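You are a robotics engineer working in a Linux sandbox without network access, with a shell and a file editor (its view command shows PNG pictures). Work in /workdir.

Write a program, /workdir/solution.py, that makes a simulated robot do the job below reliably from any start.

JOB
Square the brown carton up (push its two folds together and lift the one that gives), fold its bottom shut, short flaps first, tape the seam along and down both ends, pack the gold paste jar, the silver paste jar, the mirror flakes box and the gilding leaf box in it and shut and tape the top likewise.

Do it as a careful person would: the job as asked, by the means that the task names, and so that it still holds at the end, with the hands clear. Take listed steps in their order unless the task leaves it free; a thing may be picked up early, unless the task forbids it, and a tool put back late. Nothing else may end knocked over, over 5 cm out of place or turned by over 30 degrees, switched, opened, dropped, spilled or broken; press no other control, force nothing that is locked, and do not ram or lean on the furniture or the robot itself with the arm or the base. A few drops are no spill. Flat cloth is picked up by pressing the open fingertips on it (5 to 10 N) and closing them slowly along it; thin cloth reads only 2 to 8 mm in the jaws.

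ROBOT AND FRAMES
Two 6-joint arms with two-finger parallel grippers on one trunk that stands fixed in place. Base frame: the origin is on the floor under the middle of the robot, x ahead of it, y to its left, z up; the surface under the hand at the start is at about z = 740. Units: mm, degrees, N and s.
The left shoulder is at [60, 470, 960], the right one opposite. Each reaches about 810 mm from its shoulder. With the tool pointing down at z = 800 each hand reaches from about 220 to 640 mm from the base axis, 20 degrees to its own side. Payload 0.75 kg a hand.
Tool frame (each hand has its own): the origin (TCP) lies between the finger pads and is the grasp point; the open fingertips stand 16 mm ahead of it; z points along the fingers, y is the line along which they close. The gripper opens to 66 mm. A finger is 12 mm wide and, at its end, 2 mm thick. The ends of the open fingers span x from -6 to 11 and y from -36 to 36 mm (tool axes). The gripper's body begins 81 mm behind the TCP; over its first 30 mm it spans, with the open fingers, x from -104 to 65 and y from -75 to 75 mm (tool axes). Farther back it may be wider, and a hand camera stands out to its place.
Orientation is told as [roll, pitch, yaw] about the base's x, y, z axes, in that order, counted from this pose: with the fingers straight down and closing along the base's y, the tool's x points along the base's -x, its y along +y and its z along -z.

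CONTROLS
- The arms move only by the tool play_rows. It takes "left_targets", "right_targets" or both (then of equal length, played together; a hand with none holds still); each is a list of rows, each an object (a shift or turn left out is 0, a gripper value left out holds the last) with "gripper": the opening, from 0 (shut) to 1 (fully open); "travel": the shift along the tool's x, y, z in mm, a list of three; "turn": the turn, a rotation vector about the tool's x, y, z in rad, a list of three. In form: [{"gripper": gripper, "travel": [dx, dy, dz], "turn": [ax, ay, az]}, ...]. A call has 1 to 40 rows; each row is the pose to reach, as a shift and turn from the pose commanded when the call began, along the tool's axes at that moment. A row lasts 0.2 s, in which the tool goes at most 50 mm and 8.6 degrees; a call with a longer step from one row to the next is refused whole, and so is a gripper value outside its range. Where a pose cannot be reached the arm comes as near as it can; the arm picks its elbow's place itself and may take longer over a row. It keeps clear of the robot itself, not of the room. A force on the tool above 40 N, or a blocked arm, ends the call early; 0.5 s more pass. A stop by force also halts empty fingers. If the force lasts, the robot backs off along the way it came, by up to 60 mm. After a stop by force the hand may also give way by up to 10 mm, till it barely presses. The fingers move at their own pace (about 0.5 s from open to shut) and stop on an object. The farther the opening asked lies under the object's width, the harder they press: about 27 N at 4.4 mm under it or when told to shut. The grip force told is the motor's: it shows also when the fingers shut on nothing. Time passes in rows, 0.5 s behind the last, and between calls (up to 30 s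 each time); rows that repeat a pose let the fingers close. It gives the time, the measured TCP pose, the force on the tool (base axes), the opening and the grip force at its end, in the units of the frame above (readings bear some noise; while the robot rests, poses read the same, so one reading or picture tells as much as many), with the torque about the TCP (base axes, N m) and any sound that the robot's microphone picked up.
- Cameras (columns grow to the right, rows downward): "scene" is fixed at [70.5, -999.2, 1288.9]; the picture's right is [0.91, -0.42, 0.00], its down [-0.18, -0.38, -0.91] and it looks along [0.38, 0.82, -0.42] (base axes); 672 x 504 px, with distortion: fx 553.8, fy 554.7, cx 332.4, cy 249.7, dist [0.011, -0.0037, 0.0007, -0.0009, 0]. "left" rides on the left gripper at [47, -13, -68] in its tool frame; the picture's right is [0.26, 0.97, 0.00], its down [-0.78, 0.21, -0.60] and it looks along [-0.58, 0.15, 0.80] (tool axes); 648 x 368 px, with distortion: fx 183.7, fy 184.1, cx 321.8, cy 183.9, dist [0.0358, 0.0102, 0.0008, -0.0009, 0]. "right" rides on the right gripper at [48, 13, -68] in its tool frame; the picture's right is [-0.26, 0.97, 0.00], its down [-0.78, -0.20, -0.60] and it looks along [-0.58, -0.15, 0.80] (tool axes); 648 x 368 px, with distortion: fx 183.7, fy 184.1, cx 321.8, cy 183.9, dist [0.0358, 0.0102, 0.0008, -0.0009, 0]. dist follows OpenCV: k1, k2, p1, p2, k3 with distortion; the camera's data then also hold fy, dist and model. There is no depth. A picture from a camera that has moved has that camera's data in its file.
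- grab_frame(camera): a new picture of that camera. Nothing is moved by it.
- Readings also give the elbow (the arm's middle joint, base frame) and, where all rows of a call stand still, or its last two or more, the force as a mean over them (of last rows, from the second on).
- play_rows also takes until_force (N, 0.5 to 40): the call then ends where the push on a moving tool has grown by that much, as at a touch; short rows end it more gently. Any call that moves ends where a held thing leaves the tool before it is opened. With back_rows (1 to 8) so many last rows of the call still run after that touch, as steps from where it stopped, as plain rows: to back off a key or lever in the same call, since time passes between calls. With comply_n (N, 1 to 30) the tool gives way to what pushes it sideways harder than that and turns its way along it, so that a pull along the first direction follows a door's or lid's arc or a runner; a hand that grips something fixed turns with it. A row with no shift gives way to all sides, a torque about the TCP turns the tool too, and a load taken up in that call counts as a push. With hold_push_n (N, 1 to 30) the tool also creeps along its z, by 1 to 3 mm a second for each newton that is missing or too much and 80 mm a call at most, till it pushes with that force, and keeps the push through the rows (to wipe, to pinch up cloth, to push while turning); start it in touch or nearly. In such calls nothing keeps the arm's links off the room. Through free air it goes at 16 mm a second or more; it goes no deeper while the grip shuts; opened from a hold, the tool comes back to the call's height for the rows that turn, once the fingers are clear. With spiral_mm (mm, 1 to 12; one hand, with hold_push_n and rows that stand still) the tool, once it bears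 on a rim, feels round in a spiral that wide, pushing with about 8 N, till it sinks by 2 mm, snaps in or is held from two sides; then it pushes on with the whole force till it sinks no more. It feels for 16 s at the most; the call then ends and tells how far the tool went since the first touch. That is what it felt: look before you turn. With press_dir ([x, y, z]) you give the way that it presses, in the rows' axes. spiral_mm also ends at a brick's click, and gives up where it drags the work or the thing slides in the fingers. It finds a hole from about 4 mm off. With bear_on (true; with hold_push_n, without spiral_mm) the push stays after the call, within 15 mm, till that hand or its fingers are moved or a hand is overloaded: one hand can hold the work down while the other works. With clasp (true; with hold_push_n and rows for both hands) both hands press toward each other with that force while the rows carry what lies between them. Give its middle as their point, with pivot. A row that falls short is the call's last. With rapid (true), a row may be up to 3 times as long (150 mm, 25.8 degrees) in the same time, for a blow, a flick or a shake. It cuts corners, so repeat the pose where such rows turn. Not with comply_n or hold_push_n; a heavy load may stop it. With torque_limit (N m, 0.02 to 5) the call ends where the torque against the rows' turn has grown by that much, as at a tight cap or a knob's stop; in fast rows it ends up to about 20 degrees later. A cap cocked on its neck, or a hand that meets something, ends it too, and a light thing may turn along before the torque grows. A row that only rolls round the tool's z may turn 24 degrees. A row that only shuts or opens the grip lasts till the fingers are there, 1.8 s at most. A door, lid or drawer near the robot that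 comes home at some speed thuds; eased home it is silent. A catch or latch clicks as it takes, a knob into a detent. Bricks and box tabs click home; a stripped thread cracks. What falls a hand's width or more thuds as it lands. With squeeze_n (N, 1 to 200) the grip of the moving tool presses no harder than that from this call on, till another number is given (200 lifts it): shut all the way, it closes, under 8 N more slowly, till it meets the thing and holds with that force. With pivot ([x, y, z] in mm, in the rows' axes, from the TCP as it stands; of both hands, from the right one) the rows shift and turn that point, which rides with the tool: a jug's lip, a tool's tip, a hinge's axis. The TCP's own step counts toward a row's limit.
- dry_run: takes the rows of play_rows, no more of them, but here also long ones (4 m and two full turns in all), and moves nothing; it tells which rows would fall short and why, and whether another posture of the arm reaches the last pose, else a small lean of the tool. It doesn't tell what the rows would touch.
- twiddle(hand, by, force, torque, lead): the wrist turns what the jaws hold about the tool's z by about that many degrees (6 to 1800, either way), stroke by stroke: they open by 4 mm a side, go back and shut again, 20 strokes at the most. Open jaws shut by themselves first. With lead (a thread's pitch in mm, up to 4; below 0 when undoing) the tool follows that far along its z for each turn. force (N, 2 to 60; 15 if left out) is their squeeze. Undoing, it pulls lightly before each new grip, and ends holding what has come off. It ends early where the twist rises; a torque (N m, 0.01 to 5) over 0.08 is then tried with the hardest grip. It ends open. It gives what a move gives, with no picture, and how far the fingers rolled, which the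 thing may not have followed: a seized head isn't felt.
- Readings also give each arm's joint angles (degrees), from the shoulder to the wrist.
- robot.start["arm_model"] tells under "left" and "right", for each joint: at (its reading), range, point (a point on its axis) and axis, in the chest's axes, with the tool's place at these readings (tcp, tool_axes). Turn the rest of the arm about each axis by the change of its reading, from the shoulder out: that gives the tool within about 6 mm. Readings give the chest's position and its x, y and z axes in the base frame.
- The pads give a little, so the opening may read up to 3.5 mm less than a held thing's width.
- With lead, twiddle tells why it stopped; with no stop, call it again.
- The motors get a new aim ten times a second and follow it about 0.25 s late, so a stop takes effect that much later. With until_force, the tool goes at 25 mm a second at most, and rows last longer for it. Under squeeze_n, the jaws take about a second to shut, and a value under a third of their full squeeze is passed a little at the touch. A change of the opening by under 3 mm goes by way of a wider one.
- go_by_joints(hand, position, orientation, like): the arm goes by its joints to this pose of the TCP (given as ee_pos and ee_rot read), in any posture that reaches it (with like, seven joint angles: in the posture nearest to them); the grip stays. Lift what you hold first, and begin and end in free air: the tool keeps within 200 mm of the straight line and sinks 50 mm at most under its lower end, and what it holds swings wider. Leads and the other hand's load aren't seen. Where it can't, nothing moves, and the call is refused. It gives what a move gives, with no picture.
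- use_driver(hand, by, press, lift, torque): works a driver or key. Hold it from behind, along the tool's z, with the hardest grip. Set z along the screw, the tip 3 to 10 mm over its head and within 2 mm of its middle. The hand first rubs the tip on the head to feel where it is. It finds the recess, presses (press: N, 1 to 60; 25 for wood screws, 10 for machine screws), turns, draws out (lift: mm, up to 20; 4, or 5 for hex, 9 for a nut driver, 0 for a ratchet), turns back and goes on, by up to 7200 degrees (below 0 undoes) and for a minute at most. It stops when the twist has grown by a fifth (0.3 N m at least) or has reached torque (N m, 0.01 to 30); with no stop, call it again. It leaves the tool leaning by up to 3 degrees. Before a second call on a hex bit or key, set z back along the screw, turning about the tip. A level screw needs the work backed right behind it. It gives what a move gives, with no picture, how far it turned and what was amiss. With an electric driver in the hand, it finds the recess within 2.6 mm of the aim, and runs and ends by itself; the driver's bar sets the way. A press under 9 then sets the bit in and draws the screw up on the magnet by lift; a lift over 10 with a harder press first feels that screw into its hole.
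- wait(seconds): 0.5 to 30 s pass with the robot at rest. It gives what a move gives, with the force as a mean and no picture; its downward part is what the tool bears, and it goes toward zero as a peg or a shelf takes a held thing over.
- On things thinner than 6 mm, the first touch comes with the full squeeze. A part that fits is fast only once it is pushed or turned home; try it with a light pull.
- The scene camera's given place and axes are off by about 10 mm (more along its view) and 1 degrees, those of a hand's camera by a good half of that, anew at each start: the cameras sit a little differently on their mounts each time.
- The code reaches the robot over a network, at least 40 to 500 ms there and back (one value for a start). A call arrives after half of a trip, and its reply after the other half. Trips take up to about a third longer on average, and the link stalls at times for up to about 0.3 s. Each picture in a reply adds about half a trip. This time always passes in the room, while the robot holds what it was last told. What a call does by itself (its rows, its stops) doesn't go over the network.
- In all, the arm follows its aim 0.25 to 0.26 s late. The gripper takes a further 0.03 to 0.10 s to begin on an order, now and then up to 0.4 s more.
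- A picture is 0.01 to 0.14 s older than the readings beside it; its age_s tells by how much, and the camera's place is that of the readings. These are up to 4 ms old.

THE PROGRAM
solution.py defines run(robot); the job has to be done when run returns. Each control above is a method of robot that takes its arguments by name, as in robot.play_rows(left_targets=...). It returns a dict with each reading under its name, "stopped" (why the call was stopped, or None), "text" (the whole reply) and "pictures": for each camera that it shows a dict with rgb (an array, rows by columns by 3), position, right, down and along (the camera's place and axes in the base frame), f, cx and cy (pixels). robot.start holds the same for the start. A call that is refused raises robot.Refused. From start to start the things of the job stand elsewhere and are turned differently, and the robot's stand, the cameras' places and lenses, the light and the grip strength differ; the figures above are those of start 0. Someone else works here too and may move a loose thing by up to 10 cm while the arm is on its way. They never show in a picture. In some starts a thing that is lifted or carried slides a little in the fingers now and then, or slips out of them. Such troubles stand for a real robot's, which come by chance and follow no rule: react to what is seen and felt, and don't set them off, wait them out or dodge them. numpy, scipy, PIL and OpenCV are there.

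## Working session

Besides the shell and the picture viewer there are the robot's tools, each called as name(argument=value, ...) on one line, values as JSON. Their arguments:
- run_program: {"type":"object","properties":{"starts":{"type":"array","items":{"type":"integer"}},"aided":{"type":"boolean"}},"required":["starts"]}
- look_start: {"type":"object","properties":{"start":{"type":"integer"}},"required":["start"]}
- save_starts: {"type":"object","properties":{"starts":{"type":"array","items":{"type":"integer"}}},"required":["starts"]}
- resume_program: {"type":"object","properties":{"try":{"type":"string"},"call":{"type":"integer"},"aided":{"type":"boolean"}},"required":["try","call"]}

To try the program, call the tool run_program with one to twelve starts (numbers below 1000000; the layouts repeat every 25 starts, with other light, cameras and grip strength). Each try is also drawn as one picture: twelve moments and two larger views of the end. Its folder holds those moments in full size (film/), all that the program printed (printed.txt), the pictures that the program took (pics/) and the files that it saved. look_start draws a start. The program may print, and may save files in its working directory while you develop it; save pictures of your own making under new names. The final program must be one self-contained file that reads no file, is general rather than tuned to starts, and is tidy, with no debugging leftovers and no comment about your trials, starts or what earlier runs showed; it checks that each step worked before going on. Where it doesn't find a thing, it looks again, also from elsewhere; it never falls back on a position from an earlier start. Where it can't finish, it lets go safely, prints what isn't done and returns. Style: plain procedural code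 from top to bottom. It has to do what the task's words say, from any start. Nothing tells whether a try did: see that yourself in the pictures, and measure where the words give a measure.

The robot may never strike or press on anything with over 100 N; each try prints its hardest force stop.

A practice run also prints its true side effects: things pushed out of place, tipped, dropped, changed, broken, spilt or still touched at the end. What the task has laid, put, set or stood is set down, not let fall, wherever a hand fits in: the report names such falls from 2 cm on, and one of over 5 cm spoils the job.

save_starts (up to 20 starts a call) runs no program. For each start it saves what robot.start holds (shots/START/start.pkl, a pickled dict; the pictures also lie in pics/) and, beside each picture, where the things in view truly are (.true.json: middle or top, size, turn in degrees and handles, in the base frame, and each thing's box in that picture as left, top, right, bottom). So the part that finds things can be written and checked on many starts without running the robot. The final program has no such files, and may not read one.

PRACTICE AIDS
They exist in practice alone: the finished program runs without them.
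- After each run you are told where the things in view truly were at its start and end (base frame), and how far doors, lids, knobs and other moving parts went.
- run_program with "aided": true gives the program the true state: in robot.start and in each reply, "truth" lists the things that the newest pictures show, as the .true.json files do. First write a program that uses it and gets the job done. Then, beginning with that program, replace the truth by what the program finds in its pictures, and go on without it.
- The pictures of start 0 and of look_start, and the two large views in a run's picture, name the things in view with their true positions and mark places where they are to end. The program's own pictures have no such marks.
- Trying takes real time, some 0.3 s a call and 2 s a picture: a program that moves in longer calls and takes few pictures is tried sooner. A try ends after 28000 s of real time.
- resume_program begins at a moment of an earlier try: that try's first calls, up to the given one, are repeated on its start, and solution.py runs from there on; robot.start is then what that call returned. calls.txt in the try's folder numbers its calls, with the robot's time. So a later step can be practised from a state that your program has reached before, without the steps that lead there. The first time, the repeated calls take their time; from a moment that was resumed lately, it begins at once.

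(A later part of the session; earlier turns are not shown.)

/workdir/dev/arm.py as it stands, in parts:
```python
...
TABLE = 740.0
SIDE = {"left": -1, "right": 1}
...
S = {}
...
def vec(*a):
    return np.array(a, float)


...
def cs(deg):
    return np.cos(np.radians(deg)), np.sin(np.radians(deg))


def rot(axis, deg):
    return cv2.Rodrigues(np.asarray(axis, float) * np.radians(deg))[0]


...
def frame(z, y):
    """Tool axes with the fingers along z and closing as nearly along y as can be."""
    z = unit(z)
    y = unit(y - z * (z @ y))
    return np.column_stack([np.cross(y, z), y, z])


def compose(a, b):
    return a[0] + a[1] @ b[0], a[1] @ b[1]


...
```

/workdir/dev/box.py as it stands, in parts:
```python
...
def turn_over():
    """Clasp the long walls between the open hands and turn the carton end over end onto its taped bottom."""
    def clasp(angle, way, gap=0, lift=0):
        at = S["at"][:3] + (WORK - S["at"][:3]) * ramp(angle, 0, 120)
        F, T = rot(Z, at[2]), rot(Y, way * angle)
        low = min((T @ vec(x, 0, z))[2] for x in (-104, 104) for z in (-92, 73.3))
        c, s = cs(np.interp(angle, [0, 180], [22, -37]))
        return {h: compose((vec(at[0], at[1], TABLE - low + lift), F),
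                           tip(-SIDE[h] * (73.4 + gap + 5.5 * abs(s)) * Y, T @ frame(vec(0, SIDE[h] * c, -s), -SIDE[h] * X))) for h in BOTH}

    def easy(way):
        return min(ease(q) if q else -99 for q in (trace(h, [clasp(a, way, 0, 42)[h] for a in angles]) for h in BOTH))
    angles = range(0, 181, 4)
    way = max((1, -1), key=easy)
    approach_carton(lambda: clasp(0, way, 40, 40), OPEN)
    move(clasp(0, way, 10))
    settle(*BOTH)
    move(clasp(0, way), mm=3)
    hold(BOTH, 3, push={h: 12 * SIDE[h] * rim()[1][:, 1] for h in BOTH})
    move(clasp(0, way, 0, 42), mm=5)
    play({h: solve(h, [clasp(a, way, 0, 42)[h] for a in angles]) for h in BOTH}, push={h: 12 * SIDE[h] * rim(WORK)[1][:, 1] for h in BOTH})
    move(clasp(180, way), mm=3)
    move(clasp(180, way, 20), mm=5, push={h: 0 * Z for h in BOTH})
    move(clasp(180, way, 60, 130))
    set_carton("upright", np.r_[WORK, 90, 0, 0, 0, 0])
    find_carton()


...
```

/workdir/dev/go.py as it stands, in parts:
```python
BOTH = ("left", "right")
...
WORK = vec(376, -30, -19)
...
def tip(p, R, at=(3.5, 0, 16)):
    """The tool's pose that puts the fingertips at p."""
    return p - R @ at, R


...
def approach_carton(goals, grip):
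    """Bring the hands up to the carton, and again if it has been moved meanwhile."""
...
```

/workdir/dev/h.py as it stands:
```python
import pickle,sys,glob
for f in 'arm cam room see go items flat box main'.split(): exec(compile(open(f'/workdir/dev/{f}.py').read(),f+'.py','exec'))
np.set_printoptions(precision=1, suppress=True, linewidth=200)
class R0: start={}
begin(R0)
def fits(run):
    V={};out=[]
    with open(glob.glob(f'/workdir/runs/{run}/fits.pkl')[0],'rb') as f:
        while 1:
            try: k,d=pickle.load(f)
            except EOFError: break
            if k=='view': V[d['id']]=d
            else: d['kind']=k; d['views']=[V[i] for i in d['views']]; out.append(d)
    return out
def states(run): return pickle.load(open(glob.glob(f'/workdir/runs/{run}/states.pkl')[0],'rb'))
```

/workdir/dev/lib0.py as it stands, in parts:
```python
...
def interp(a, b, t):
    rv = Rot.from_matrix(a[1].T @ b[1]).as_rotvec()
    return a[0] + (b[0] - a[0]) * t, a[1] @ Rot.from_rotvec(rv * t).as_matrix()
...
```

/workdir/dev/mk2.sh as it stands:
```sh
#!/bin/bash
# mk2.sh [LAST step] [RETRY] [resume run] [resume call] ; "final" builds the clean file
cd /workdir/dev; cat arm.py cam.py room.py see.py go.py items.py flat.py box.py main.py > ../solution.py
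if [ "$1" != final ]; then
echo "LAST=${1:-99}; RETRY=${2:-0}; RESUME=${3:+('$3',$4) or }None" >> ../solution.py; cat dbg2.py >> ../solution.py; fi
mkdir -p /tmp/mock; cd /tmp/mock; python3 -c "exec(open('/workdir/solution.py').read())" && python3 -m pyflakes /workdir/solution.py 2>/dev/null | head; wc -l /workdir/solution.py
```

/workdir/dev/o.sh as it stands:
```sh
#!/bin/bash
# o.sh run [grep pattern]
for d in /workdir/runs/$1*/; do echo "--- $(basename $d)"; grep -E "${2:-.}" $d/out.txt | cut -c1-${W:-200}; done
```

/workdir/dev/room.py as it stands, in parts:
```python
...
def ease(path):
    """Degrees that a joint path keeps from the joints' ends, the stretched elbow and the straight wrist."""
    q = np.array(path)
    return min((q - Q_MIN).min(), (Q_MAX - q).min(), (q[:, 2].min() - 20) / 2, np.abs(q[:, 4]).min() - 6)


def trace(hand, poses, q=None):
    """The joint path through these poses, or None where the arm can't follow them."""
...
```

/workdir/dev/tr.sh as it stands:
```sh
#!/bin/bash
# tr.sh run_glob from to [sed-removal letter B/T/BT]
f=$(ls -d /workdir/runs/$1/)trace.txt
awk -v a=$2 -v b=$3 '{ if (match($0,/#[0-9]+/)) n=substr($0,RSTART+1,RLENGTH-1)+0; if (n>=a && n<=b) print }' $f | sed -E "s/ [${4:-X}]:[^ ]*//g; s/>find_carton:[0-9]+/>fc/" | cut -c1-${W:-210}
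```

```bash
cd /workdir/dev; cat > p8.py <<'E'
exec(open('h.py').read())
np.set_printoptions(precision=0)
def clasp(at,angle, way, t0,t1,gap=0, lift=0):
    F, T = rot(Z, at[2]), rot(Y, way * angle)
    low = min((T @ vec(x, 0, z))[2] for x in (-104, 104) for z in (-92, 73.3))
    c, s = cs(np.interp(angle, [0, 180], [t0,t1]))
    return {h: compose((vec(at[0], at[1], TABLE - low + lift), F), tip(-SIDE[h] * (73.4 + gap + 5.5 * abs(s)) * Y, T @ frame(vec(0, SIDE[h] * c, -s), -SIDE[h] * X))) for h in BOTH}
for way in 1,-1:
  for h in BOTH:
    q=None
    print(way,h)
    P=trace(h,[clasp(WORK,a,way,22,-37,0,42)[h] for a in range(0,181,3)])
    if P: print(np.array(P)[::10].T)
for at in [(380,-12,-15),(376,-30,-19),(376,-30,-15),(386,-35,-12),(376,-30,-25),(366,-40,-19),(390,-30,-19),(376,-10,-19),(400,-10,-19)]:
    r=[]
    for way in 1,-1:
        for h in BOTH:
            P=trace(h,[clasp(at,0,way,22,-37,40,40)[h],clasp(at,0,way,22,-37,0,0)[h]]+[clasp(at,a,way,22,-37,0,42)[h] for a in range(0,181,3)]+[clasp(at,180,way,22,-37,g,l)[h] for g,l in((0,0),(20,0),(40,65),(60,130))])
            r.append(ease(P) if P else -99)
    print(at,np.array(r))
E
python3 p8.py
```

```text
1 left
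[[  31.   29.   29.   30.   31.   33.   33.]
 [  41.   44.   46.   47.   36.   31.   38.]
 [  89.   82.   86.   95.  104.  102.   87.]
 [  79.   84.   94.  104.  106.   90.   64.]
 [  67.   81.   84.   79.   66.   54.   59.]
 [-125.  -95.  -72.  -53.  -22.   20.   66.]]
1 right
[[  39.   33.   35.   41.   48.   48.   41.]
 [  19.   20.   25.   32.   20.   12.   16.]
 [ 134.  133.  135.  137.  141.  138.  130.]
 [ 137.  129.  140.  158.  171.  166.  120.]
 [  46.   61.   73.   80.   62.   37.   28.]
 [-160. -128. -107.  -86.  -58.  -26.   37.]]
-1 left
-1 right
(380, -12, -15) [ 26.  11. -99. -99.]
(376, -30, -19) [ 23. -99. -99. -99.]
(376, -30, -15) [ 25.  12. -99. -99.]
(386, -35, -12) [ 26.  16. -99. -99.]
(376, -30, -25) [ 19. -99. -99. -99.]
(366, -40, -19) [ 24. -99. -99. -99.]
(390, -30, -19) [ 22. -99. -99. -99.]
(376, -10, -19) [ 24. -99. -99. -99.]
(400, -10, -19) [ 22. -99. -99. -99.]
```

```bash
cd /workdir/dev; python3 - <<'E'
s=open('box.py').read()
s=s.replace('''        F, T = rot(Z, at[2]), rot(Y, way * angle)''','''        F, T = rot(Z, np.interp(angle, [0, 70, 140, 180], [S["at"][2], -8, -8, WORK[2]])), rot(Y, angle)''')
s=s.replace("def clasp(angle, way, gap=0","def clasp(angle, gap=0").replace(", way, ",", ").replace("clasp(0, way)","clasp(0)").replace("clasp(180, way)","clasp(180)")
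a=s.index("\n    def easy(way):"); b=s.index("    approach_carton(lambda: clasp(0")
s=s[:a]+s[b:]
s=s.replace("for a in angles]) for h in BOTH}, push={h: 12","for a in range(0, 181, 4)]) for h in BOTH},\n         push={h: 12")
open('box.py','w').write(s)
s=open('p8.py').read().replace("rot(Z, at[2]), rot","rot(Z, np.interp(angle, [0, 70, 140, 180], [at[2], -8, -8, WORK[2]])), rot").replace("for way in 1,-1","for way in 1,"); open('p8.py','w').write(s)
E
python3 p8.py | tail -16; grep -n "def turn_over" -A22 box.py; python3 mock2.py 3 5 22; ./mk2.sh 99 0
```

```text
1 right
[[  39.   30.   29.   32.   37.   40.   41.]
 [  19.   21.   28.   34.   22.   14.   16.]
 [ 134.  129.  128.  131.  136.  135.  130.]
 [ 137.  120.  123.  137.  146.  143.  120.]
 [  46.   63.   75.   79.   62.   40.   28.]
 [-160. -124. -100.  -79.  -49.  -13.   37.]]
(380, -12, -15) [ 27. -99.]
(376, -30, -19) [ 24. -99.]
(376, -30, -15) [ 26. -99.]
(386, -35, -12) [ 25. -99.]
(376, -30, -25) [ 20. -99.]
(366, -40, -19) [ 25. -99.]
(390, -30, -19) [ 22. -99.]
(376, -10, -19) [ 25. -99.]
(400, -10, -19) [ 22. -99.]
250:def turn_over():
251-    """Clasp the long walls between the open hands and turn the carton end over end onto its taped bottom."""
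252-    def clasp(angle, gap=0, lift=0):
253-        at = S["at"][:3] + (WORK - S["at"][:3]) * ramp(angle, 0, 120)
254-        F, T = rot(Z, np.interp(angle, [0, 70, 140, 180], [S["at"][2], -8, -8, WORK[2]])), rot(Y, angle)
255-        low = min((T @ vec(x, 0, z))[2] for x in (-104, 104) for z in (-92, 73.3))
256-        c, s = cs(np.interp(angle, [0, 180], [22, -37]))
257-        return {h: compose((vec(at[0], at[1], TABLE - low + lift), F),
258-                           tip(-SIDE[h] * (73.4 + gap + 5.5 * abs(s)) * Y, T @ frame(vec(0, SIDE[h] * c, -s), -SIDE[h] * X))) for h in BOTH}
259-    approach_carton(lambda: clasp(0, 40, 40), OPEN)
260-    move(clasp(0, 10))
261-    settle(*BOTH)
262-    move(clasp(0), mm=3)
263-    hold(BOTH, 3, push={h: 12 * SIDE[h] * rim()[1][:, 1] for h in BOTH})
264-    move(clasp(0, 0, 42), mm=5)
265-    play({h: solve(h, [clasp(a, 0, 42)[h] for a in range(0, 181, 4)]) for h in BOTH},
266-         push={h: 12 * SIDE[h] * rim(WORK)[1][:, 1] for h in BOTH})
267-    move(clasp(180), mm=3)
268-    move(clasp(180, 20), mm=5, push={h: 0 * Z for h in BOTH})
269-    move(clasp(180, 60, 130))
270-    set_carton("upright", np.r_[WORK, 90, 0, 0, 0, 0])
271-    find_carton()
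272-
L3 cpu10 sim786 calls327 pics115 [sil l [565 -47]>[550 180]]; [mir l [452 -39]>[370 170]]; [gol r [374 -50]>[ 390 -410]]; [slide [ 362 -136  -28]]; [mir l [370 170]>[350 190]]; [gol r [ 390 -410]>[ 390 -430]]; [slide [ 410 -100  -78]]; [raise [ 412 -110  -78]]; near3 right tape_seam>travel:205; arms4 tape_seam>travel:225; arms2 shut_flaps>hold_short_and_fold_long:100; arms4 shut_flaps>hold_short_and_fold_long>fold:37
L5 cpu6 sim726 calls286 pics97 [sil l [276 121]>[340 170]]; [gil r [ 559 -103]>[ 550 -180]]; [raise [ 349 -132  -85]]; elbow26 left pack:321; elbow27 left pack:322
L22 cpu7 sim731 calls292 pics103 [mir l [428  64]>[360 170]]; [sil l [334  85]>[540 170]]; [slide [ 450 -120  -90]]; [raise [ 450 -130  -90]]; near-6 left pack>travel:311
1816 /workdir/solution.py
```

```bash
cd /workdir/dev; ./mk2.sh 99 1
```

```text
1816 /workdir/solution.py
```

run_program(starts=[50,51,55,57], aided=true)

```text
start 50: the program ran to its end; ended at 712 s after 387 calls; force stops 0; side effects: none; picture: runs/047_start50/film.png
truly, at the start (base frame, mm): gold paste jar middle [598.0, 205.0, 758.0], turned -50.0 degrees; brown carton inside top [293.0, -78.0, 813.0], turned -74.0 degrees; silver paste jar middle [368.0, 260.0, 758.0], turned -60.0 degrees; mirror flakes box middle [598.0, 105.0, 757.0], turned -165.0 degrees; gilding leaf box middle [406.0, 113.0, 754.0], turned -152.0 degrees; brown carton left wall middle [323.0, -38.0, 748.0], turned to 2.0 degrees (shut 90.0, open 0.0); brown carton back wall middle [371.0, -202.0, 751.0], turned to 178.0 degrees (shut 90.0, open 0.0); brown carton left bottom flap middle [248.0, -60.0, 748.0], turned to 0.0 degrees (shut 90.0, open 0.0); brown carton front bottom flap middle [253.0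, -90.0, 742.0], turned to 0.0 degrees (shut 90.0, open 0.0); brown carton left top flap middle [397.0, -17.0, 748.0], turned to 0.0 degrees (shut 90.0, open 0.0); brown carton front top flap middle [409.0, -44.0, 742.0], turned to 0.0 degrees (shut 90.0, open 0.0); brown carton back bottom flap middle [293.0, -224.0, 751.0], turned to 0.0 degrees (shut 90.0, open 0.0); brown carton back top flap middle [449.0, -179.0, 751.0], turned to 0.0 degrees (shut 90.0, open 0.0); brown carton right wall middle [379.0, -231.0, 744.0], turned to 2.0 degrees (shut 90.0, open 0.0); brown carton right bottom flap middle [305.0, -252.0, 744.0], turned to -0.0 degrees (shut 90.0, open 0.0); brown carton right top flap middle [454.0, -209.0, 744.0], turned to -0.0 degrees (shut 90.0, open 0.0)
truly, at the end (base frame, mm): brown carton middle [398.0, 28.0, 787.0], turned -19.0 degrees; gold paste jar middle [294.0, -56.0, 765.0], turned -126.0 degrees; brown carton inside top [374.0, -39.0, 748.0], turned -19.0 degrees; silver paste jar middle [374.0, -6.0, 764.0], turned -127.0 degrees; mirror flakes box middle [598.0, 105.0, 757.0], turned -165.0 degrees; gilding leaf box middle [493.0, 215.0, 754.0], turned 149.0 degrees; brown carton back top flap middle [337.0, -134.0, 852.0], turned to -57.0 degrees (shut 90.0, open 0.0); brown carton left top flap middle [276.0, -5.0, 865.0], turned to -0.0 degrees (shut 90.0, open 0.0); brown carton front top flap middle [408.0, 55.0, 854.0], turned to -53.4 degrees (shut 90.0, open 0.0); brown carton back wall middle [346.0, -106.0, 787.0], turned to 88.3 degrees (shut 90.0, open 0.0); brown carton left wall middle [276.0, -5.0, 787.0], turned to 91.7 degrees (shut 90.0, open 0.0); brown carton right top flap middle [468.0, -72.0, 865.0],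 turned to 0.0 degrees (shut 90.0, open 0.0); brown carton left bottom flap middle [309.0, -18.0, 746.0], turned to 89.9 degrees (shut 90.0, open 0.0); brown carton back bottom flap middle [358.0, -72.0, 742.0], turned to 90.0 degrees (shut 90.0, open 0.0); brown carton right wall middle [468.0, -73.0, 787.0], turned to 91.7 degrees (shut 90.0, open 0.0); brown carton front bottom flap middle [386.0, -5.0, 742.0], turned to 90.2 degrees (shut 90.0, open 0.0)
truly, parts that move: brown carton left wall turns from 90 (shut) to 0 (open) degrees: 2 at the start, 2 to 135 on the way, 91.7 at the end; brown carton back wall turns from 90 (shut) to 0 (open) degrees: 178 at the start, 45 to 178 on the way, 88.3 at the end; brown carton left bottom flap turns from 90 (shut) to 0 (open) degrees: 0 at the start, 0 to 156.2 on the way, 89.9 at the end; brown carton front bottom flap turns from 90 (shut) to 0 (open) degrees: 0 at the start, 0 to 90.3 on the way, 90.2 at the end; brown carton left top flap turns from 90 (shut) to 0 (open) degrees: 0 at the start, 0 to 0 on the way, -0 at the end; brown carton front top flap turns from 90 (shut) to 0 (open) degrees: 0 at the start, -96.9 to 1.9 on the way, -53.4 at the end; brown carton back bottom flap turns from 90 (shut) to 0 (open) degrees: 0 at the start, -7.1 to 90.4 on the way, 90 at the end; brown carton back top flap turns from 90 (shut) to 0 (open) degrees: 0 at the start, -102.9 to 1.3 on the way, -57 at the end
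EXC

start 51: the program ran to its end; ended at 1055 s after 615 calls; force stops 0; side effects: none; picture: runs/047_start51/film.png
truly, at the start (base frame, mm): gold paste jar middle [563.0, 130.0, 758.0], turned 138.0 degrees; brown carton inside top [387.0, -211.0, 813.0], turned -39.0 degrees; silver paste jar middle [474.0, 141.0, 758.0], turned 152.0 degrees; mirror flakes box middle [506.0, -13.0, 757.0], turned -113.0 degrees; gilding leaf box middle [374.0, 139.0, 754.0], turned 121.0 degrees; brown carton left bottom flap middle [340.0, -222.0, 748.0], turned to 0.0 degrees (shut 90.0, open 0.0); brown carton left wall middle [389.0, -162.0, 748.0], turned to 2.0 degrees (shut 90.0, open 0.0); brown carton front bottom flap middle [361.0, -244.0, 742.0], turned to 0.0 degrees (shut 90.0, open 0.0); brown carton left top flap middle [438.0, -102.0, 748.0], turned to 0.0 degrees (shut 90.0, open 0.0); brown carton front top flap middle [463.0, -118.0, 742.0], turned to 0.0 degrees (shut 90.0, open 0.0); brown carton back bottom flap middle [469.0, -332.0, 751.0], turned to 0.0 degrees (shut 90.0, open 0.0); brown carton back wall middle [521.0, -269.0, 751.0], turned to 178.0 degrees (shut 90.0, open 0.0); brown carton right bottom flap middle [495.0, -348.0, 744.0], turned to -0.0 degrees (shut 90.0, open 0.0); brown carton back top flap middle [572.0, -206.0, 751.0], turned to 0.0 degrees (shut 90.0, open 0.0); brown carton right top flap middle [593.0, -228.0, 744.0], turned to -0.0 degrees (shut 90.0, open 0.0); red tape gun middle [429.0, -476.0, 769.0], turned 22.0 degrees
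truly, at the end (base frame, mm): brown carton middle [397.0, 37.0, 787.0], turned -9.0 degrees; brown carton back wall middle [370.0, -104.0, 787.0], turned to 88.0 degrees (shut 90.0, open 0.0); brown carton back top flap middle [376.0, -69.0, 833.0], turned to 90.1 degrees (shut 90.0, open 0.0); brown carton left top flap middle [318.0, -25.0, 829.0], turned to 89.9 degrees (shut 90.0, open 0.0); brown carton right top flap middle [449.0, -42.0, 829.0], turned to 89.9 degrees (shut 90.0, open 0.0); brown carton back bottom flap middle [376.0, -69.0, 742.0], turned to 90.0 degrees (shut 90.0, open 0.0); brown carton front top flap middle [391.0, 2.0, 833.0], turned to 90.3 degrees (shut 90.0, open 0.0); brown carton left wall middle [283.0, -19.0, 787.0], turned to 92.0 degrees (shut 90.0, open 0.0); brown carton right wall middle [484.0, -49.0, 787.0], turned to 92.0 degrees (shut 90.0, open 0.0)
truly, parts that move: brown carton left bottom flap turns from 90 (shut) to 0 (open) degrees: 0 at the start, 0 to 153.1 on the way, 89.7 at the end; brown carton left wall turns from 90 (shut) to 0 (open) degrees: 2 at the start, 2 to 135 on the way, 92 at the end; brown carton front bottom flap turns from 90 (shut) to 0 (open) degrees: 0 at the start, -1.5 to 90.3 on the way, 90 at the end; brown carton left top flap turns from 90 (shut) to 0 (open) degrees: 0 at the start, 0 to 128.3 on the way, 89.9 at the end; brown carton front top flap turns from 90 (shut) to 0 (open) degrees: 0 at the start, -94.4 to 90.3 on the way, 90.3 at the end; brown carton back bottom flap turns from 90 (shut) to 0 (open) degrees: 0 at the start, -9.8 to 90.3 on the way, 90 at the end; brown carton back wall turns from 90 (shut) to 0 (open) degrees: 178 at the start, 45 to 178 on the way, 88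 at the end; brown carton right bottom flap turns from 90 (shut) to 0 (open) degrees: -0 at the start, -0 to 150.6 on the way, 89.7 at the end
Stopped: I can't reach the tape gun. Not done: tape the top.

start 55: the program ran to its end; ended at 579 s after 312 calls; force stops 1, the hardest at 40 N; side effects: kit gun is still touched; picture: runs/047_start55/film.png
truly, at the start (base frame, mm): brown carton middle [350.0, -120.0, 742.0], turned -85.0 degrees; gold paste jar middle [514.0, 111.0, 758.0], turned 76.0 degrees; brown carton inside top [310.0, -123.0, 813.0], turned -85.0 degrees; silver paste jar middle [278.0, 116.0, 758.0], turned 64.0 degrees; mirror flakes box middle [611.0, 84.0, 757.0], turned 2.0 degrees; gilding leaf box middle [560.0, -101.0, 754.0], turned -116.0 degrees; brown carton back wall middle [362.0, -259.0, 751.0], turned to 178.0 degrees (shut 90.0, open 0.0); brown carton back bottom flap middle [281.0, -266.0, 751.0], turned to 0.0 degrees (shut 90.0, open 0.0); brown carton back top flap middle [443.0, -252.0, 751.0], turned to 0.0 degrees (shut 90.0, open 0.0); brown carton left wall middle [347.0, -90.0, 748.0], turned to 2.0 degrees (shut 90.0, open 0.0); brown carton left top flap middle [424.0, -83.0, 748.0], turned to 0.0 degrees (shut 90.0, open 0.0); brown carton front bottom flap middle [269.0, -126.0, 742.0], turned to 0.0 degrees (shut 90.0, open 0.0); brown carton left bottom flap middle [270.0, -96.0, 748.0], turned to 0.0 degrees (shut 90.0, open 0.0); brown carton front top flap middle [431.0, -113.0, 742.0], turned to 0.0 degrees (shut 90.0, open 0.0); red tape gun middle [450.0, -538.0, 769.0], turned 3.0 degrees
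truly, at the end (base frame, mm): brown carton middle [423.0, 34.0, 856.0], turned 177.0 degrees; gold paste jar middle [514.0, 111.0, 758.0], turned 76.0 degrees; brown carton inside top [419.0, -38.0, 896.0], turned 177.0 degrees; silver paste jar middle [343.0, 168.0, 758.0], turned 75.0 degrees; mirror flakes box middle [611.0, 84.0, 757.0], turned 2.0 degrees; gilding leaf box middle [552.0, -178.0, 754.0], turned -150.0 degrees; brown carton right bottom flap middle [356.0, -32.0, 898.0], turned to 90.0 degrees (shut 90.0, open 0.0); red tape gun middle [573.0, -58.0, 979.0], turned -42.0 degrees; brown carton back bottom flap middle [423.0, -74.0, 902.0], turned to 90.1 degrees (shut 90.0, open 0.0); brown carton front bottom flap middle [421.0, -2.0, 902.0], turned to 90.3 degrees (shut 90.0, open 0.0); brown carton right wall middle [320.0, -32.0, 856.0], turned to 92.5 degrees (shut 90.0, open 0.0); brown carton left bottom flap middle [488.0, -43.0, 898.0], turned to 90.0 degrees (shut 90.0, open 0.0); brown carton back wall middle [421.0, -110.0, 856.0], turned to 87.5 degrees (shut 90.0, open 0.0); brown carton left wall middle [524.0, -44.0, 856.0], turned to 92.5 degrees (shut 90.0, open 0.0); brown carton right top flap middle [320.0, -32.0, 779.0], turned to -0.0 degrees (shut 90.0, open 0.0); brown carton back top flap middle [421.0, -109.0, 775.0], turned to 0.7 degrees (shut 90.0, open 0.0)
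truly, parts that move: brown carton back wall turns from 90 (shut) to 0 (open) degrees: 178 at the start, 45 to 178 on the way, 87.5 at the end; brown carton back bottom flap turns from 90 (shut) to 0 (open) degrees: 0 at the start, -9.1 to 90.4 on the way, 90.1 at the end; brown carton back top flap turns from 90 (shut) to 0 (open) degrees: 0 at the start, -1.1 to 0.8 on the way, 0.7 at the end; brown carton left wall turns from 90 (shut) to 0 (open) degrees: 2 at the start, 2 to 135 on the way, 92.5 at the end; brown carton left top flap turns from 90 (shut) to 0 (open) degrees: 0 at the start, 0 to 0 on the way, -0 at the end; brown carton front bottom flap turns from 90 (shut) to 0 (open) degrees: 0 at the start, -1.3 to 90.3 on the way, 90.3 at the end; brown carton left bottom flap turns from 90 (shut) to 0 (open) degrees: 0 at the start, 0 to 155.5 on the way, 90 at the end; brown carton front top flap turns from 90 (shut) to 0 (open) degrees: 0 at the start, 0 to 2.1 on the way, 0.3 at the end
Stopped: stopped in row 4 (right hand): the force on the tool passed its limit at 40 N (the readings are from after the stop); the commanded pose is now the measured one. Not done: tape the bottom, turn it over, open the top, pack the gold paste jar, pack the silver paste jar, pack the mirror flakes box, pack the gilding leaf box, fold the top shut, tape the top.

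start 57: the program ran to its end; ended at 546 s after 292 calls; force stops 0; side effects: none; picture: runs/047_start57/film.png
truly, at the start (base frame, mm): brown carton middle [355.0, -29.0, 742.0], turned -97.0 degrees; gold paste jar middle [338.0, 167.0, 758.0], turned 19.0 degrees; brown carton inside top [315.0, -24.0, 813.0], turned -97.0 degrees; silver paste jar middle [447.0, 137.0, 758.0], turned -123.0 degrees; mirror flakes box middle [610.0, 169.0, 757.0], turned 85.0 degrees; gilding leaf box middle [432.0, 245.0, 754.0], turned -179.0 degrees; brown carton back wall middle [338.0, -168.0, 751.0], turned to 178.0 degrees (shut 90.0, open 0.0); brown carton left wall middle [358.0, 1.0, 748.0], turned to 2.0 degrees (shut 90.0, open 0.0); brown carton back bottom flap middle [257.0, -158.0, 751.0], turned to 0.0 degrees (shut 90.0, open 0.0); brown carton back top flap middle [419.0, -177.0, 751.0], turned to 0.0 degrees (shut 90.0, open 0.0); brown carton right wall middle [335.0, -198.0, 744.0], turned to 2.0 degrees (shut 90.0, open 0.0); brown carton front bottom flap middle [274.0, -19.0, 742.0], turned to 0.0 degrees (shut 90.0, open 0.0); brown carton left bottom flap middle [281.0, 10.0, 748.0], turned to 0.0 degrees (shut 90.0, open 0.0); brown carton front top flap middle [435.0, -38.0, 742.0], turned to 0.0 degrees (shut 90.0, open 0.0); brown carton left top flap middle [435.0, -8.0, 748.0], turned to 0.0 degrees (shut 90.0, open 0.0); brown carton right bottom flap middle [258.0, -188.0, 744.0], turned to -0.0 degrees (shut 90.0, open 0.0)
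truly, at the end (base frame, mm): brown carton middle [391.0, 38.0, 787.0], turned -18.0 degrees; gold paste jar middle [290.0, -45.0, 765.0], turned -33.0 degrees; brown carton inside top [369.0, -30.0, 748.0], turned -18.0 degrees; silver paste jar middle [503.0, 108.0, 758.0], turned -119.0 degrees; mirror flakes box middle [610.0, 169.0, 757.0], turned 85.0 degrees; gilding leaf box middle [432.0, 245.0, 754.0], turned -179.0 degrees; brown carton back top flap middle [337.0, -127.0, 854.0], turned to -55.0 degrees (shut 90.0, open 0.0); red tape gun middle [435.0, -454.0, 769.0], turned 16.0 degrees; brown carton front top flap middle [399.0, 65.0, 854.0], turned to -53.6 degrees (shut 90.0, open 0.0); brown carton back wall middle [346.0, -99.0, 787.0], turned to 89.9 degrees (shut 90.0, open 0.0); brown carton right top flap middle [466.0, -62.0, 865.0], turned to -0.0 degrees (shut 90.0, open 0.0); brown carton left top flap middle [272.0, 1.0, 865.0], turned to -0.0 degrees (shut 90.0, open 0.0); brown carton right wall middle [465.0, -62.0, 787.0], turned to 90.1 degrees (shut 90.0, open 0.0); brown carton back bottom flap middle [357.0, -65.0, 742.0], turned to 90.0 degrees (shut 90.0, open 0.0); brown carton left wall middle [272.0, 1.0, 787.0], turned to 90.1 degrees (shut 90.0, open 0.0); brown carton right bottom flap middle [432.0, -51.0, 746.0], turned to 89.9 degrees (shut 90.0, open 0.0)
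truly, parts that move: brown carton back wall turns from 90 (shut) to 0 (open) degrees: 178 at the start, 45 to 178 on the way, 89.9 at the end; brown carton left wall turns from 90 (shut) to 0 (open) degrees: 2 at the start, 2 to 135 on the way, 90.1 at the end; brown carton back bottom flap turns from 90 (shut) to 0 (open) degrees: 0 at the start, -8.6 to 90.4 on the way, 90 at the end; brown carton back top flap turns from 90 (shut) to 0 (open) degrees: 0 at the start, -99.5 to 0.3 on the way, -55 at the end; brown carton right wall turns from 90 (shut) to 0 (open) degrees: 2 at the start, 2 to 135 on the way, 90.1 at the end; brown carton front bottom flap turns from 90 (shut) to 0 (open) degrees: 0 at the start, -1.5 to 90.3 on the way, 90.2 at the end; brown carton left bottom flap turns from 90 (shut) to 0 (open) degrees: 0 at the start, 0 to 151.7 on the way, 89.9 at the end; brown carton front top flap turns from 90 (shut) to 0 (open) degrees: 0 at the start, -97.3 to 2.3 on the way, -53.6 at the end
Stopped: I can't get at the silver paste jar. Not done: pack the silver paste jar, pack the mirror flakes box, pack the gilding leaf box, fold the top shut, tape the top.
```

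```bash
cd /workdir; dev/o.sh 047 'TROUBLE|STOPPED|^==|heard|END|Error'
```

```text
--- 047_start50
== #2 2s look the table over C[331 -67 -74 2 6 0] B:0,-0,0,0 T:0,-0,0,0 
== #27 40s square the carton up C[332 -66 -73 2 6 0] B:0,-0,,0 T:0,-0,,0 
TROUBLE Trouble("I didn't get hold of the gilding leaf box") [('square_up', 1293), ('slide_flat', 1233), ('make_room', 1120), ('put_aside', 1097), ('take_item', 1050)]
== #39 76s square the carton up C[332 -66 -73 2 6 0] B:0,-0,0,0 T:0,-0,0,0 
== #103 181s stand it bottom up C[441 -27 -77 89 74 0] B:0,0,0,0 T:0,0,0,0 
== #118 211s fold the bottom shut C[376 -27 -18 91 116 0] B:0,0,0,1 T:0,0,1,-0 
== #169 298s tape the bottom C[382 -33 -15 90 116 0] B:89,89,52,52 T:0,0,1,0 
#212 heard tape_seam:1542 snap
TROUBLE Trouble("the tape wasn't cut") [('tape_seam', 1554)]
== #236 432s tape the bottom C[408 -34 -12 87 116 0] B:90,90,90,90 T:,0,0,1 
#273 heard tape_seam:1537 rip, rip
#277 heard tape_seam:1542 rip, rip, rip, rip
#286 heard tape_seam:1550 snap
== #299 560s turn it over C[407 -35 -12 88 116 0] B:90,90,90,90 T:0,0,-0,1 
== #318 599s open the top C[377 -33 -19 92 48 0] B:90,90,90,90 T:-0,0,-0,1 
== #331 621s pack the gold paste jar C[372 -37 -18 92 47 0] B:90,90,90,90 T:-0,0,-54,-57 
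== #363 672s pack the silver paste jar C[372 -37 -19 92 47 0] B:90,90,90,90 T:-0,0,-53,-57 gol[-69 -42 -68]t0
TROUBLE Trouble("the left hand can't reach [396. -25. 802.]") [('pack', 1637), ('move', 264), ('solve', 256)]
== #387 711s pack the silver paste jar C[372 -37 -19 92 47 0] B:90,,90,90 T:-0,0,-53,-57 gol[-68 -42 -68]t0 sil[-9 32 -69]t5
TROUBLE KeyError('silver paste jar') [('pack', 1620), ('take_item', 1034), ('plan', 1610)]
KeyError: 'silver paste jar'
END C[372 -37 -19 92 47 0] B:90,,90,90 T:-0,0,-53,-57 gol[-68 -42 -68]t0 sil[-9 32 -69]t5 real 766 calls 387 sim 711.0
--- 047_start51
== #2 2s look the table over C[412 -181 -39 2 6 0] B:0,-0,0,0 T:0,-0,0,0 
== #31 48s square the carton up C[411 -180 -39 2 6 0] B:0,-0,0,0 T:0,-0,0,0 
TROUBLE Trouble("I didn't get hold of the silver paste jar") [('square_up', 1293), ('slide_flat', 1233), ('make_room', 1120), ('put_aside', 1097), ('take_item', 1050)]
== #73 110s square the carton up C[344 -125 -40 2 6 0] B:0,-0,0,0 T:0,,0,0 
#106 STOPPED slide_flat:1233>put_aside:1098 stopped in row 2 (left hand): the held thing left the tool; the commanded pose is now the measured one
TROUBLE Trouble('stopped in row 2 (left hand): the held thing left the tool; the commanded pose is now the measured one') [('square_up', 1293), ('slide_flat', 1233), ('make_room', 1120), ('put_aside',
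== #114 166s square the carton up C[344 -125 -40 2 6 0] B:0,-0,0,0 T:0,-0,0,0 
== #179 256s stand it bottom up C[402 -120 -100 87 74 0] B:0,0,0,0 T:0,-0,0,0 
== #194 284s fold the bottom shut C[384 -32 -20 94 116 0] B:0,0,0,0 T:0,-0,1,-0 
#220 STOPPED shut_flaps:1431>crease_short:1399 stopped in row 2 (right hand): the held thing left the tool; the commanded pose is now the measured one
== #253 374s tape the bottom C[378 -36 -17 90 116 0] B:89,87,52,52 T:0,-0,1,-1 
#275 heard tape_seam:1529 rip, rip
#281 heard tape_seam:1537 rip, rip
#285 heard tape_seam:1542 rip, rip, rip, rip
#294 heard tape_seam:1550 snap
== #308 508s turn it over C[380 -36 -16 88 116 0] B:90,90,90,90 T:0,-0,1,-0 
== #326 544s open the top C[374 -31 -18 92 47 0] B:90,90,90,90 T:0,-0,1,-0 
== #339 563s pack the gold paste jar C[370 -32 -17 92 47 0] B:90,,90,90 T:0,-0,-52,-54 
== #372 607s pack the silver paste jar C[370 -32 -17 92 47 0] B:90,90,90,90 T:0,-0,-52,-54 gol[-69 -40 -68]t0
== #405 652s pack the mirror flakes box C[370 -32 -17 92 47 0] B:90,,90,90 T:0,-0,-52,-54 gol[-69 -40 -68]t0 sil[-67 41 -68]t0
== #445 703s pack the gilding leaf box C[370 -32 -17 92 47 0] B:90,,90,90 T:0,-0,-52,-54 gol[-69 -40 -68]t0 sil[-67 42 -68]t0 mir[66 -20 -69]t0
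== #463 730s fold the top shut C[370 -32 -17 92 47 0] B:90,,90,90 T:0,-0,-52,-54 gol[-69 -40 -68]t0 sil[-67 42 -68]t0 mir[66 -20 -69]t0 gil[0 -15 -75]t0
== #513 815s tape the top C[370 -30 -10 92 47 0] B:90,,90,90 T:88,88,49,48 gol[-68 -41 -68]t0 sil[-67 42 -68]t0 mir[66 -20 -69]t0 gil[0 -15 -76]t0
#540 heard tape_seam:1537 rip, rip
#544 heard tape_seam:1542 rip, rip, rip, rip
TROUBLE Trouble("the tape wasn't cut") [('tape_seam', 1554)]
#559 heard get_clear:1660>put_gun_back:1490 snap
== #568 944s tape the top C[383 -33 -9 92 47 0] B:,90,,90 T:90,90,90,90 mir[66 -21 -69]t0
#593 STOPPED tape_seam:1529 stopped in row 8 (right hand): the held thing left the tool; the commanded pose is now the measured one
TROUBLE Trouble('stopped in row 8 (right hand): the held thing left the tool; the commanded pose is now the measured one') [('tape_seam', 1529), ('move', 264), ('play', 245)]
== #607 1033s tape the top C[382 -33 -9 92 47 0] B:,,,90 T:90,90,90,90 
TROUBLE Trouble("I can't reach the tape gun") [('tape_seam', 1519), ('take_gun', 1467), ('gun_grasp', 1459)]
END C[382 -33 -9 92 47 0] B:,,,90 T:90,90,90,90  real 1080 calls 615 sim 1054.5
--- 047_start55
== #2 2s look the table over C[350 -120 -85 2 7 0] B:0,,0,0 T:0,,0,0 
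== #27 34s square the carton up C[348 -122 -85 2 7 0] B:0,,0,0 T:0,,0,0 
== #79 125s stand it bottom up C[352 -137 -85 87 73 0] B:0,-0,0,0 T:0,-0,,0 
== #95 154s fold the bottom shut C[382 -30 -19 94 116 0] B:0,-0,0,0 T:0,-0,1,-1 
== #146 230s tape the bottom C[384 -37 -12 90 116 0] B:89,89,51,52 T:,-0,1,-0 
#172 heard tape_seam:1529 rip, rip
#180 heard tape_seam:1537 rip, rip
#184 heard tape_seam:1542 rip, rip, rip, rip
TROUBLE Trouble("the tape wasn't cut") [('tape_seam', 1554)]
#199 heard get_clear:1660>put_gun_back:1490 snap
== #208 369s tape the bottom C[402 -41 -9 87 116 0] B:90,90,90,90 T:,-0,1,0 
#255 heard tape_seam:1542 rip, rip, rip, rip
TROUBLE Trouble("the tape wasn't cut") [('tape_seam', 1554)]
#271 heard get_clear:1660>put_gun_back:1490 snap
== #280 521s tape the bottom C[422 -40 -3 88 116 0] B:90,90,90,90 T:,-0,0,1 
#308 STOPPED tape_seam:1528 stopped in row 4 (right hand): the force on the tool passed its limit at 40 N (the readings are from after the stop); the commanded pose is now the measured one
TROUBLE Trouble('stopped in row 4 (right hand): the force on the tool passed its limit at 40 N (the readings are from after the stop); the commanded pose is now the measured one') [('tape_seam', 1528)
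END C[420 -41 -4 88 116 0] B:90,90,90,90 T:,-0,,1  real 643 calls 312 sim 578.7
--- 047_start57
== #2 2s look the table over C[355 -29 -97 2 6 0] B:0,-0,0,0 T:0,,0,0 
== #27 39s square the carton up C[357 -28 -97 2 6 0] B:0,-0,0,0 T:,-0,,0 
== #68 124s stand it bottom up C[355 -40 -97 87 74 0] B:0,-0,0,0 T:0,-0,0,0 
== #83 153s fold the bottom shut C[378 -25 -20 94 116 0] B:0,-0,0,-0 T:,-0,1,-0 
#114 STOPPED shut_flaps:1431>crease_short:1399 stopped in row 2 (right hand): the held thing left the tool; the commanded pose is now the measured one
== #138 244s tape the bottom C[384 -31 -14 90 116 0] B:88,90,52,52 T:0,-0,1,-0 
#167 heard tape_seam:1537 rip, rip
#171 heard tape_seam:1542 rip, rip, rip, rip
#180 heard tape_seam:1550 snap
== #194 386s turn it over C[384 -31 -14 90 116 0] B:90,90,90,90 T:,-0,1,-0 
== #214 426s open the top C[374 -29 -19 90 47 0] B:90,90,90,90 T:-0,-0,1,-0 
== #227 447s pack the gold paste jar C[371 -29 -18 90 47 0] B:90,,90,90 T:-0,-0,-54,-55 
== #264 499s pack the silver paste jar C[371 -29 -18 90 47 0] B:90,,90,90 T:-0,-0,-54,-55 gol[-70 -38 -68]t0
TROUBLE Trouble("I didn't get hold of the silver paste jar") [('pack', 1620), ('take_item', 1050)]
== #277 519s pack the silver paste jar C[371 -29 -18 90 47 0] B:90,,90,90 T:-0,-0,-54,-55 gol[-70 -38 -68]t0
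TROUBLE Trouble("I can't get at the silver paste jar") [('pack', 1620), ('take_item', 1034), ('plan', 1615)]
== #289 536s pack the silver paste jar C[371 -29 -18 90 47 0] B:90,90,90,90 T:-0,-0,-54,-55 gol[-70 -38 -68]t0
TROUBLE Trouble("I can't get at the silver paste jar") [('pack', 1620), ('take_item', 1034), ('plan', 1615)]
END C[371 -29 -18 90 47 0] B:,90,,90 T:-0,-0,-54,-55 gol[-70 -38 -68]t0 real 578 calls 292 sim 545.8
```

```bash
cd /workdir; f(){ sed -E 's/slide_flat:[0-9]+>//; s/put_aside:[0-9]+>//; s/ C\[[^]]*\]//'; }; dev/tr.sh 047_start50 28 42 BT | f; dev/tr.sh 047_start51 62 76 BT | f | grep -v "clear\|find_c"; dev/tr.sh 047_start57 265 281 BT | f | grep -v "clear\|find_c"
```

```text
#28 61s take_item:1036 L[396 114 832]e[-1 2 0]F[-5 8 1]w66 q85 R[311 -372 1028]e[1 -2 -2]F[6 1 1]w66 q112  
>>   #29 gil take_item:1037>find:927 [403 119 29] moved[-3 2 0] sh0.93 err[-1 4 0]
#30 63s take_item:1045 L[399 117 801]e[0 0 1]F[1 -1 3]w66 q86  
#31 65s take_item:1047 L[401 120 768]e[-1 1 0]F[-2 3 2]w66 q86  
#32 66s take_item:1048 L[402 119 768]e[0 1 -1]F[-1 1 2]w0 q87  
#33 68s take_item:1049 L[402 120 767]e[0 2 -1]F[-1 1 2]w66 q87  
>> TROUBLE Trouble("I didn't get hold of the gilding leaf box") [('square_up', 1293), ('slide_flat', 1233), ('make_room', 1120), ('put_aside', 1097), ('take_item', 1050)]
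#34 70s get_clear:1657 L[394 115 836]e[-1 1 -2]F[0 3 -6]w66 q85  
#35 72s get_clear:1657 R[310 -369 1098]e[0 1 -2]F[-5 -1 -4]w66 q99  
#36 76s find_carton:967 L[287 31 982]e[0 0 -1]F[4 -9 1]w66 q99 R[248 -274 983]e[2 0 0]F[6 4 3]w66 q140  
>>   #39 fit find_carton:970 w1 [333 -66 -73 2] sh0.95 err[ 0.9  0.2 -0.1 -0.1] 
>> == #39 76s square the carton up 
#40 82s take_item:1036 L[394 115 833]e[0 1 0]F[-7 8 0]w66 q86 R[311 -371 1029]e[1 -1 -1]F[-3 -1 -2]w66 q112  
>>   #41 gil take_item:1037>find:927 [387 135 37] moved[-16 16 8] sh0.05 err[-81 -49 9]
#42 87s take_item:1037>find:931 L[380 224 1014]e[1 -2 -1]F[6 -5 0]w66 q100 R[321 46 1018]e[0 0 3]F[-6 -13 -5]w66 q37  
#62 99s take_item:1047 L[481 146 792]e[6 -3 16]F[-9 7 16]w66 q89  
#63 100s take_item:1048 L[481 146 792]e[6 -3 16]F[-2 3 10]w66 q89  
#64 100s take_item:1048 L[484 147 792]e[9 -3 16]F[-9 8 15]w0 q88  
#65 101s take_item:1049 L[484 147 792]e[9 -3 16]F[1 2 9]w0 q88  
#66 102s take_item:1049 L[482 144 792]e[7 -5 16]F[-3 1 14]w66 q88  
>> TROUBLE Trouble("I didn't get hold of the silver paste jar") [('square_up', 1293), ('slide_flat', 1233), ('make_room', 1120), ('put_aside', 1097), ('take_item', 1050)]
>> == #73 110s square the carton up 
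#74 114s take_item:1036 L[470 153 842]e[1 -1 2]F[2 -2 2]w66 q90 R[311 -370 1030]e[1 0 0]F[-4 -2 -3]w66 q113  
>>   #75 sil take_item:1037>find:927 [496 177 -18] moved[20 28 -16] sh0.88 err[1 2 0]
#76 115s take_item:1036 L[489 182 841]e[1 -1 0]F[4 -2 2]w66 q90 R[312 -370 1030]e[2 0 0]F[-6 -2 -2]w66 q113  
#265 504s pack:1620>take_item:1036 L[442 150 840]e[-3 0 -1]F[1 -2 2]w66 q95 R[313 -372 1032]e[3 -2 2]F[-5 -2 -3]w66 q113 gol[-70 -38 -68]t0 
>>   #266 sil pack:1620>take_item:1037>find:927 [449 138 7] moved[0 -1 5] sh0.70 err[0 0 0]
#267 506s pack:1620>take_item:1045 L[444 147 807]e[-3 3 -1]F[-6 5 3]w66 q95 gol[-70 -38 -68]t0 
#268 506s pack:1620>take_item:1046 L[446 143 808]e[0 -1 0]F[-5 4 2]w66 q94 gol[-70 -38 -68]t0 
#269 508s pack:1620>take_item:1047 L[448 140 777]e[0 0 0]F[-6 5 2]w66 q93 gol[-70 -38 -68]t0 
#270 510s pack:1620>take_item:1048 L[449 137 777]e[0 -3 1]F[-4 2 2]w0 q93 gol[-70 -38 -68]t0 
#271 511s pack:1620>take_item:1049 L[449 137 777]e[0 -3 1]F[-3 2 2]w66 q93 gol[-70 -38 -68]t0 
>> TROUBLE Trouble("I didn't get hold of the silver paste jar") [('pack', 1620), ('take_item', 1050)]
>> == #277 519s pack the silver paste jar gol[-70 -38 -68]t0
#278 524s pack:1620>take_item:1036 L[445 150 843]e[0 1 3]F[2 0 3]w66 q94 R[311 -371 1032]e[1 -1 2]F[-4 -2 -3]w66 q113 gol[-70 -38 -68]t0 
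>>   #279 sil pack:1620>take_item:1037>find:927 [483 124 7] moved[34 -14 1] sh0.22 err[-22 15 0]
#280 528s pack:1620>take_item:1037>find:931 L[416 243 1015]e[0 0 0]F[4 -3 0]w66 q95 R[242 -9 1016]e[2 0 2]F[-1 -7 -2]w66 q92 gol[-70 -38 -68]t0 
```

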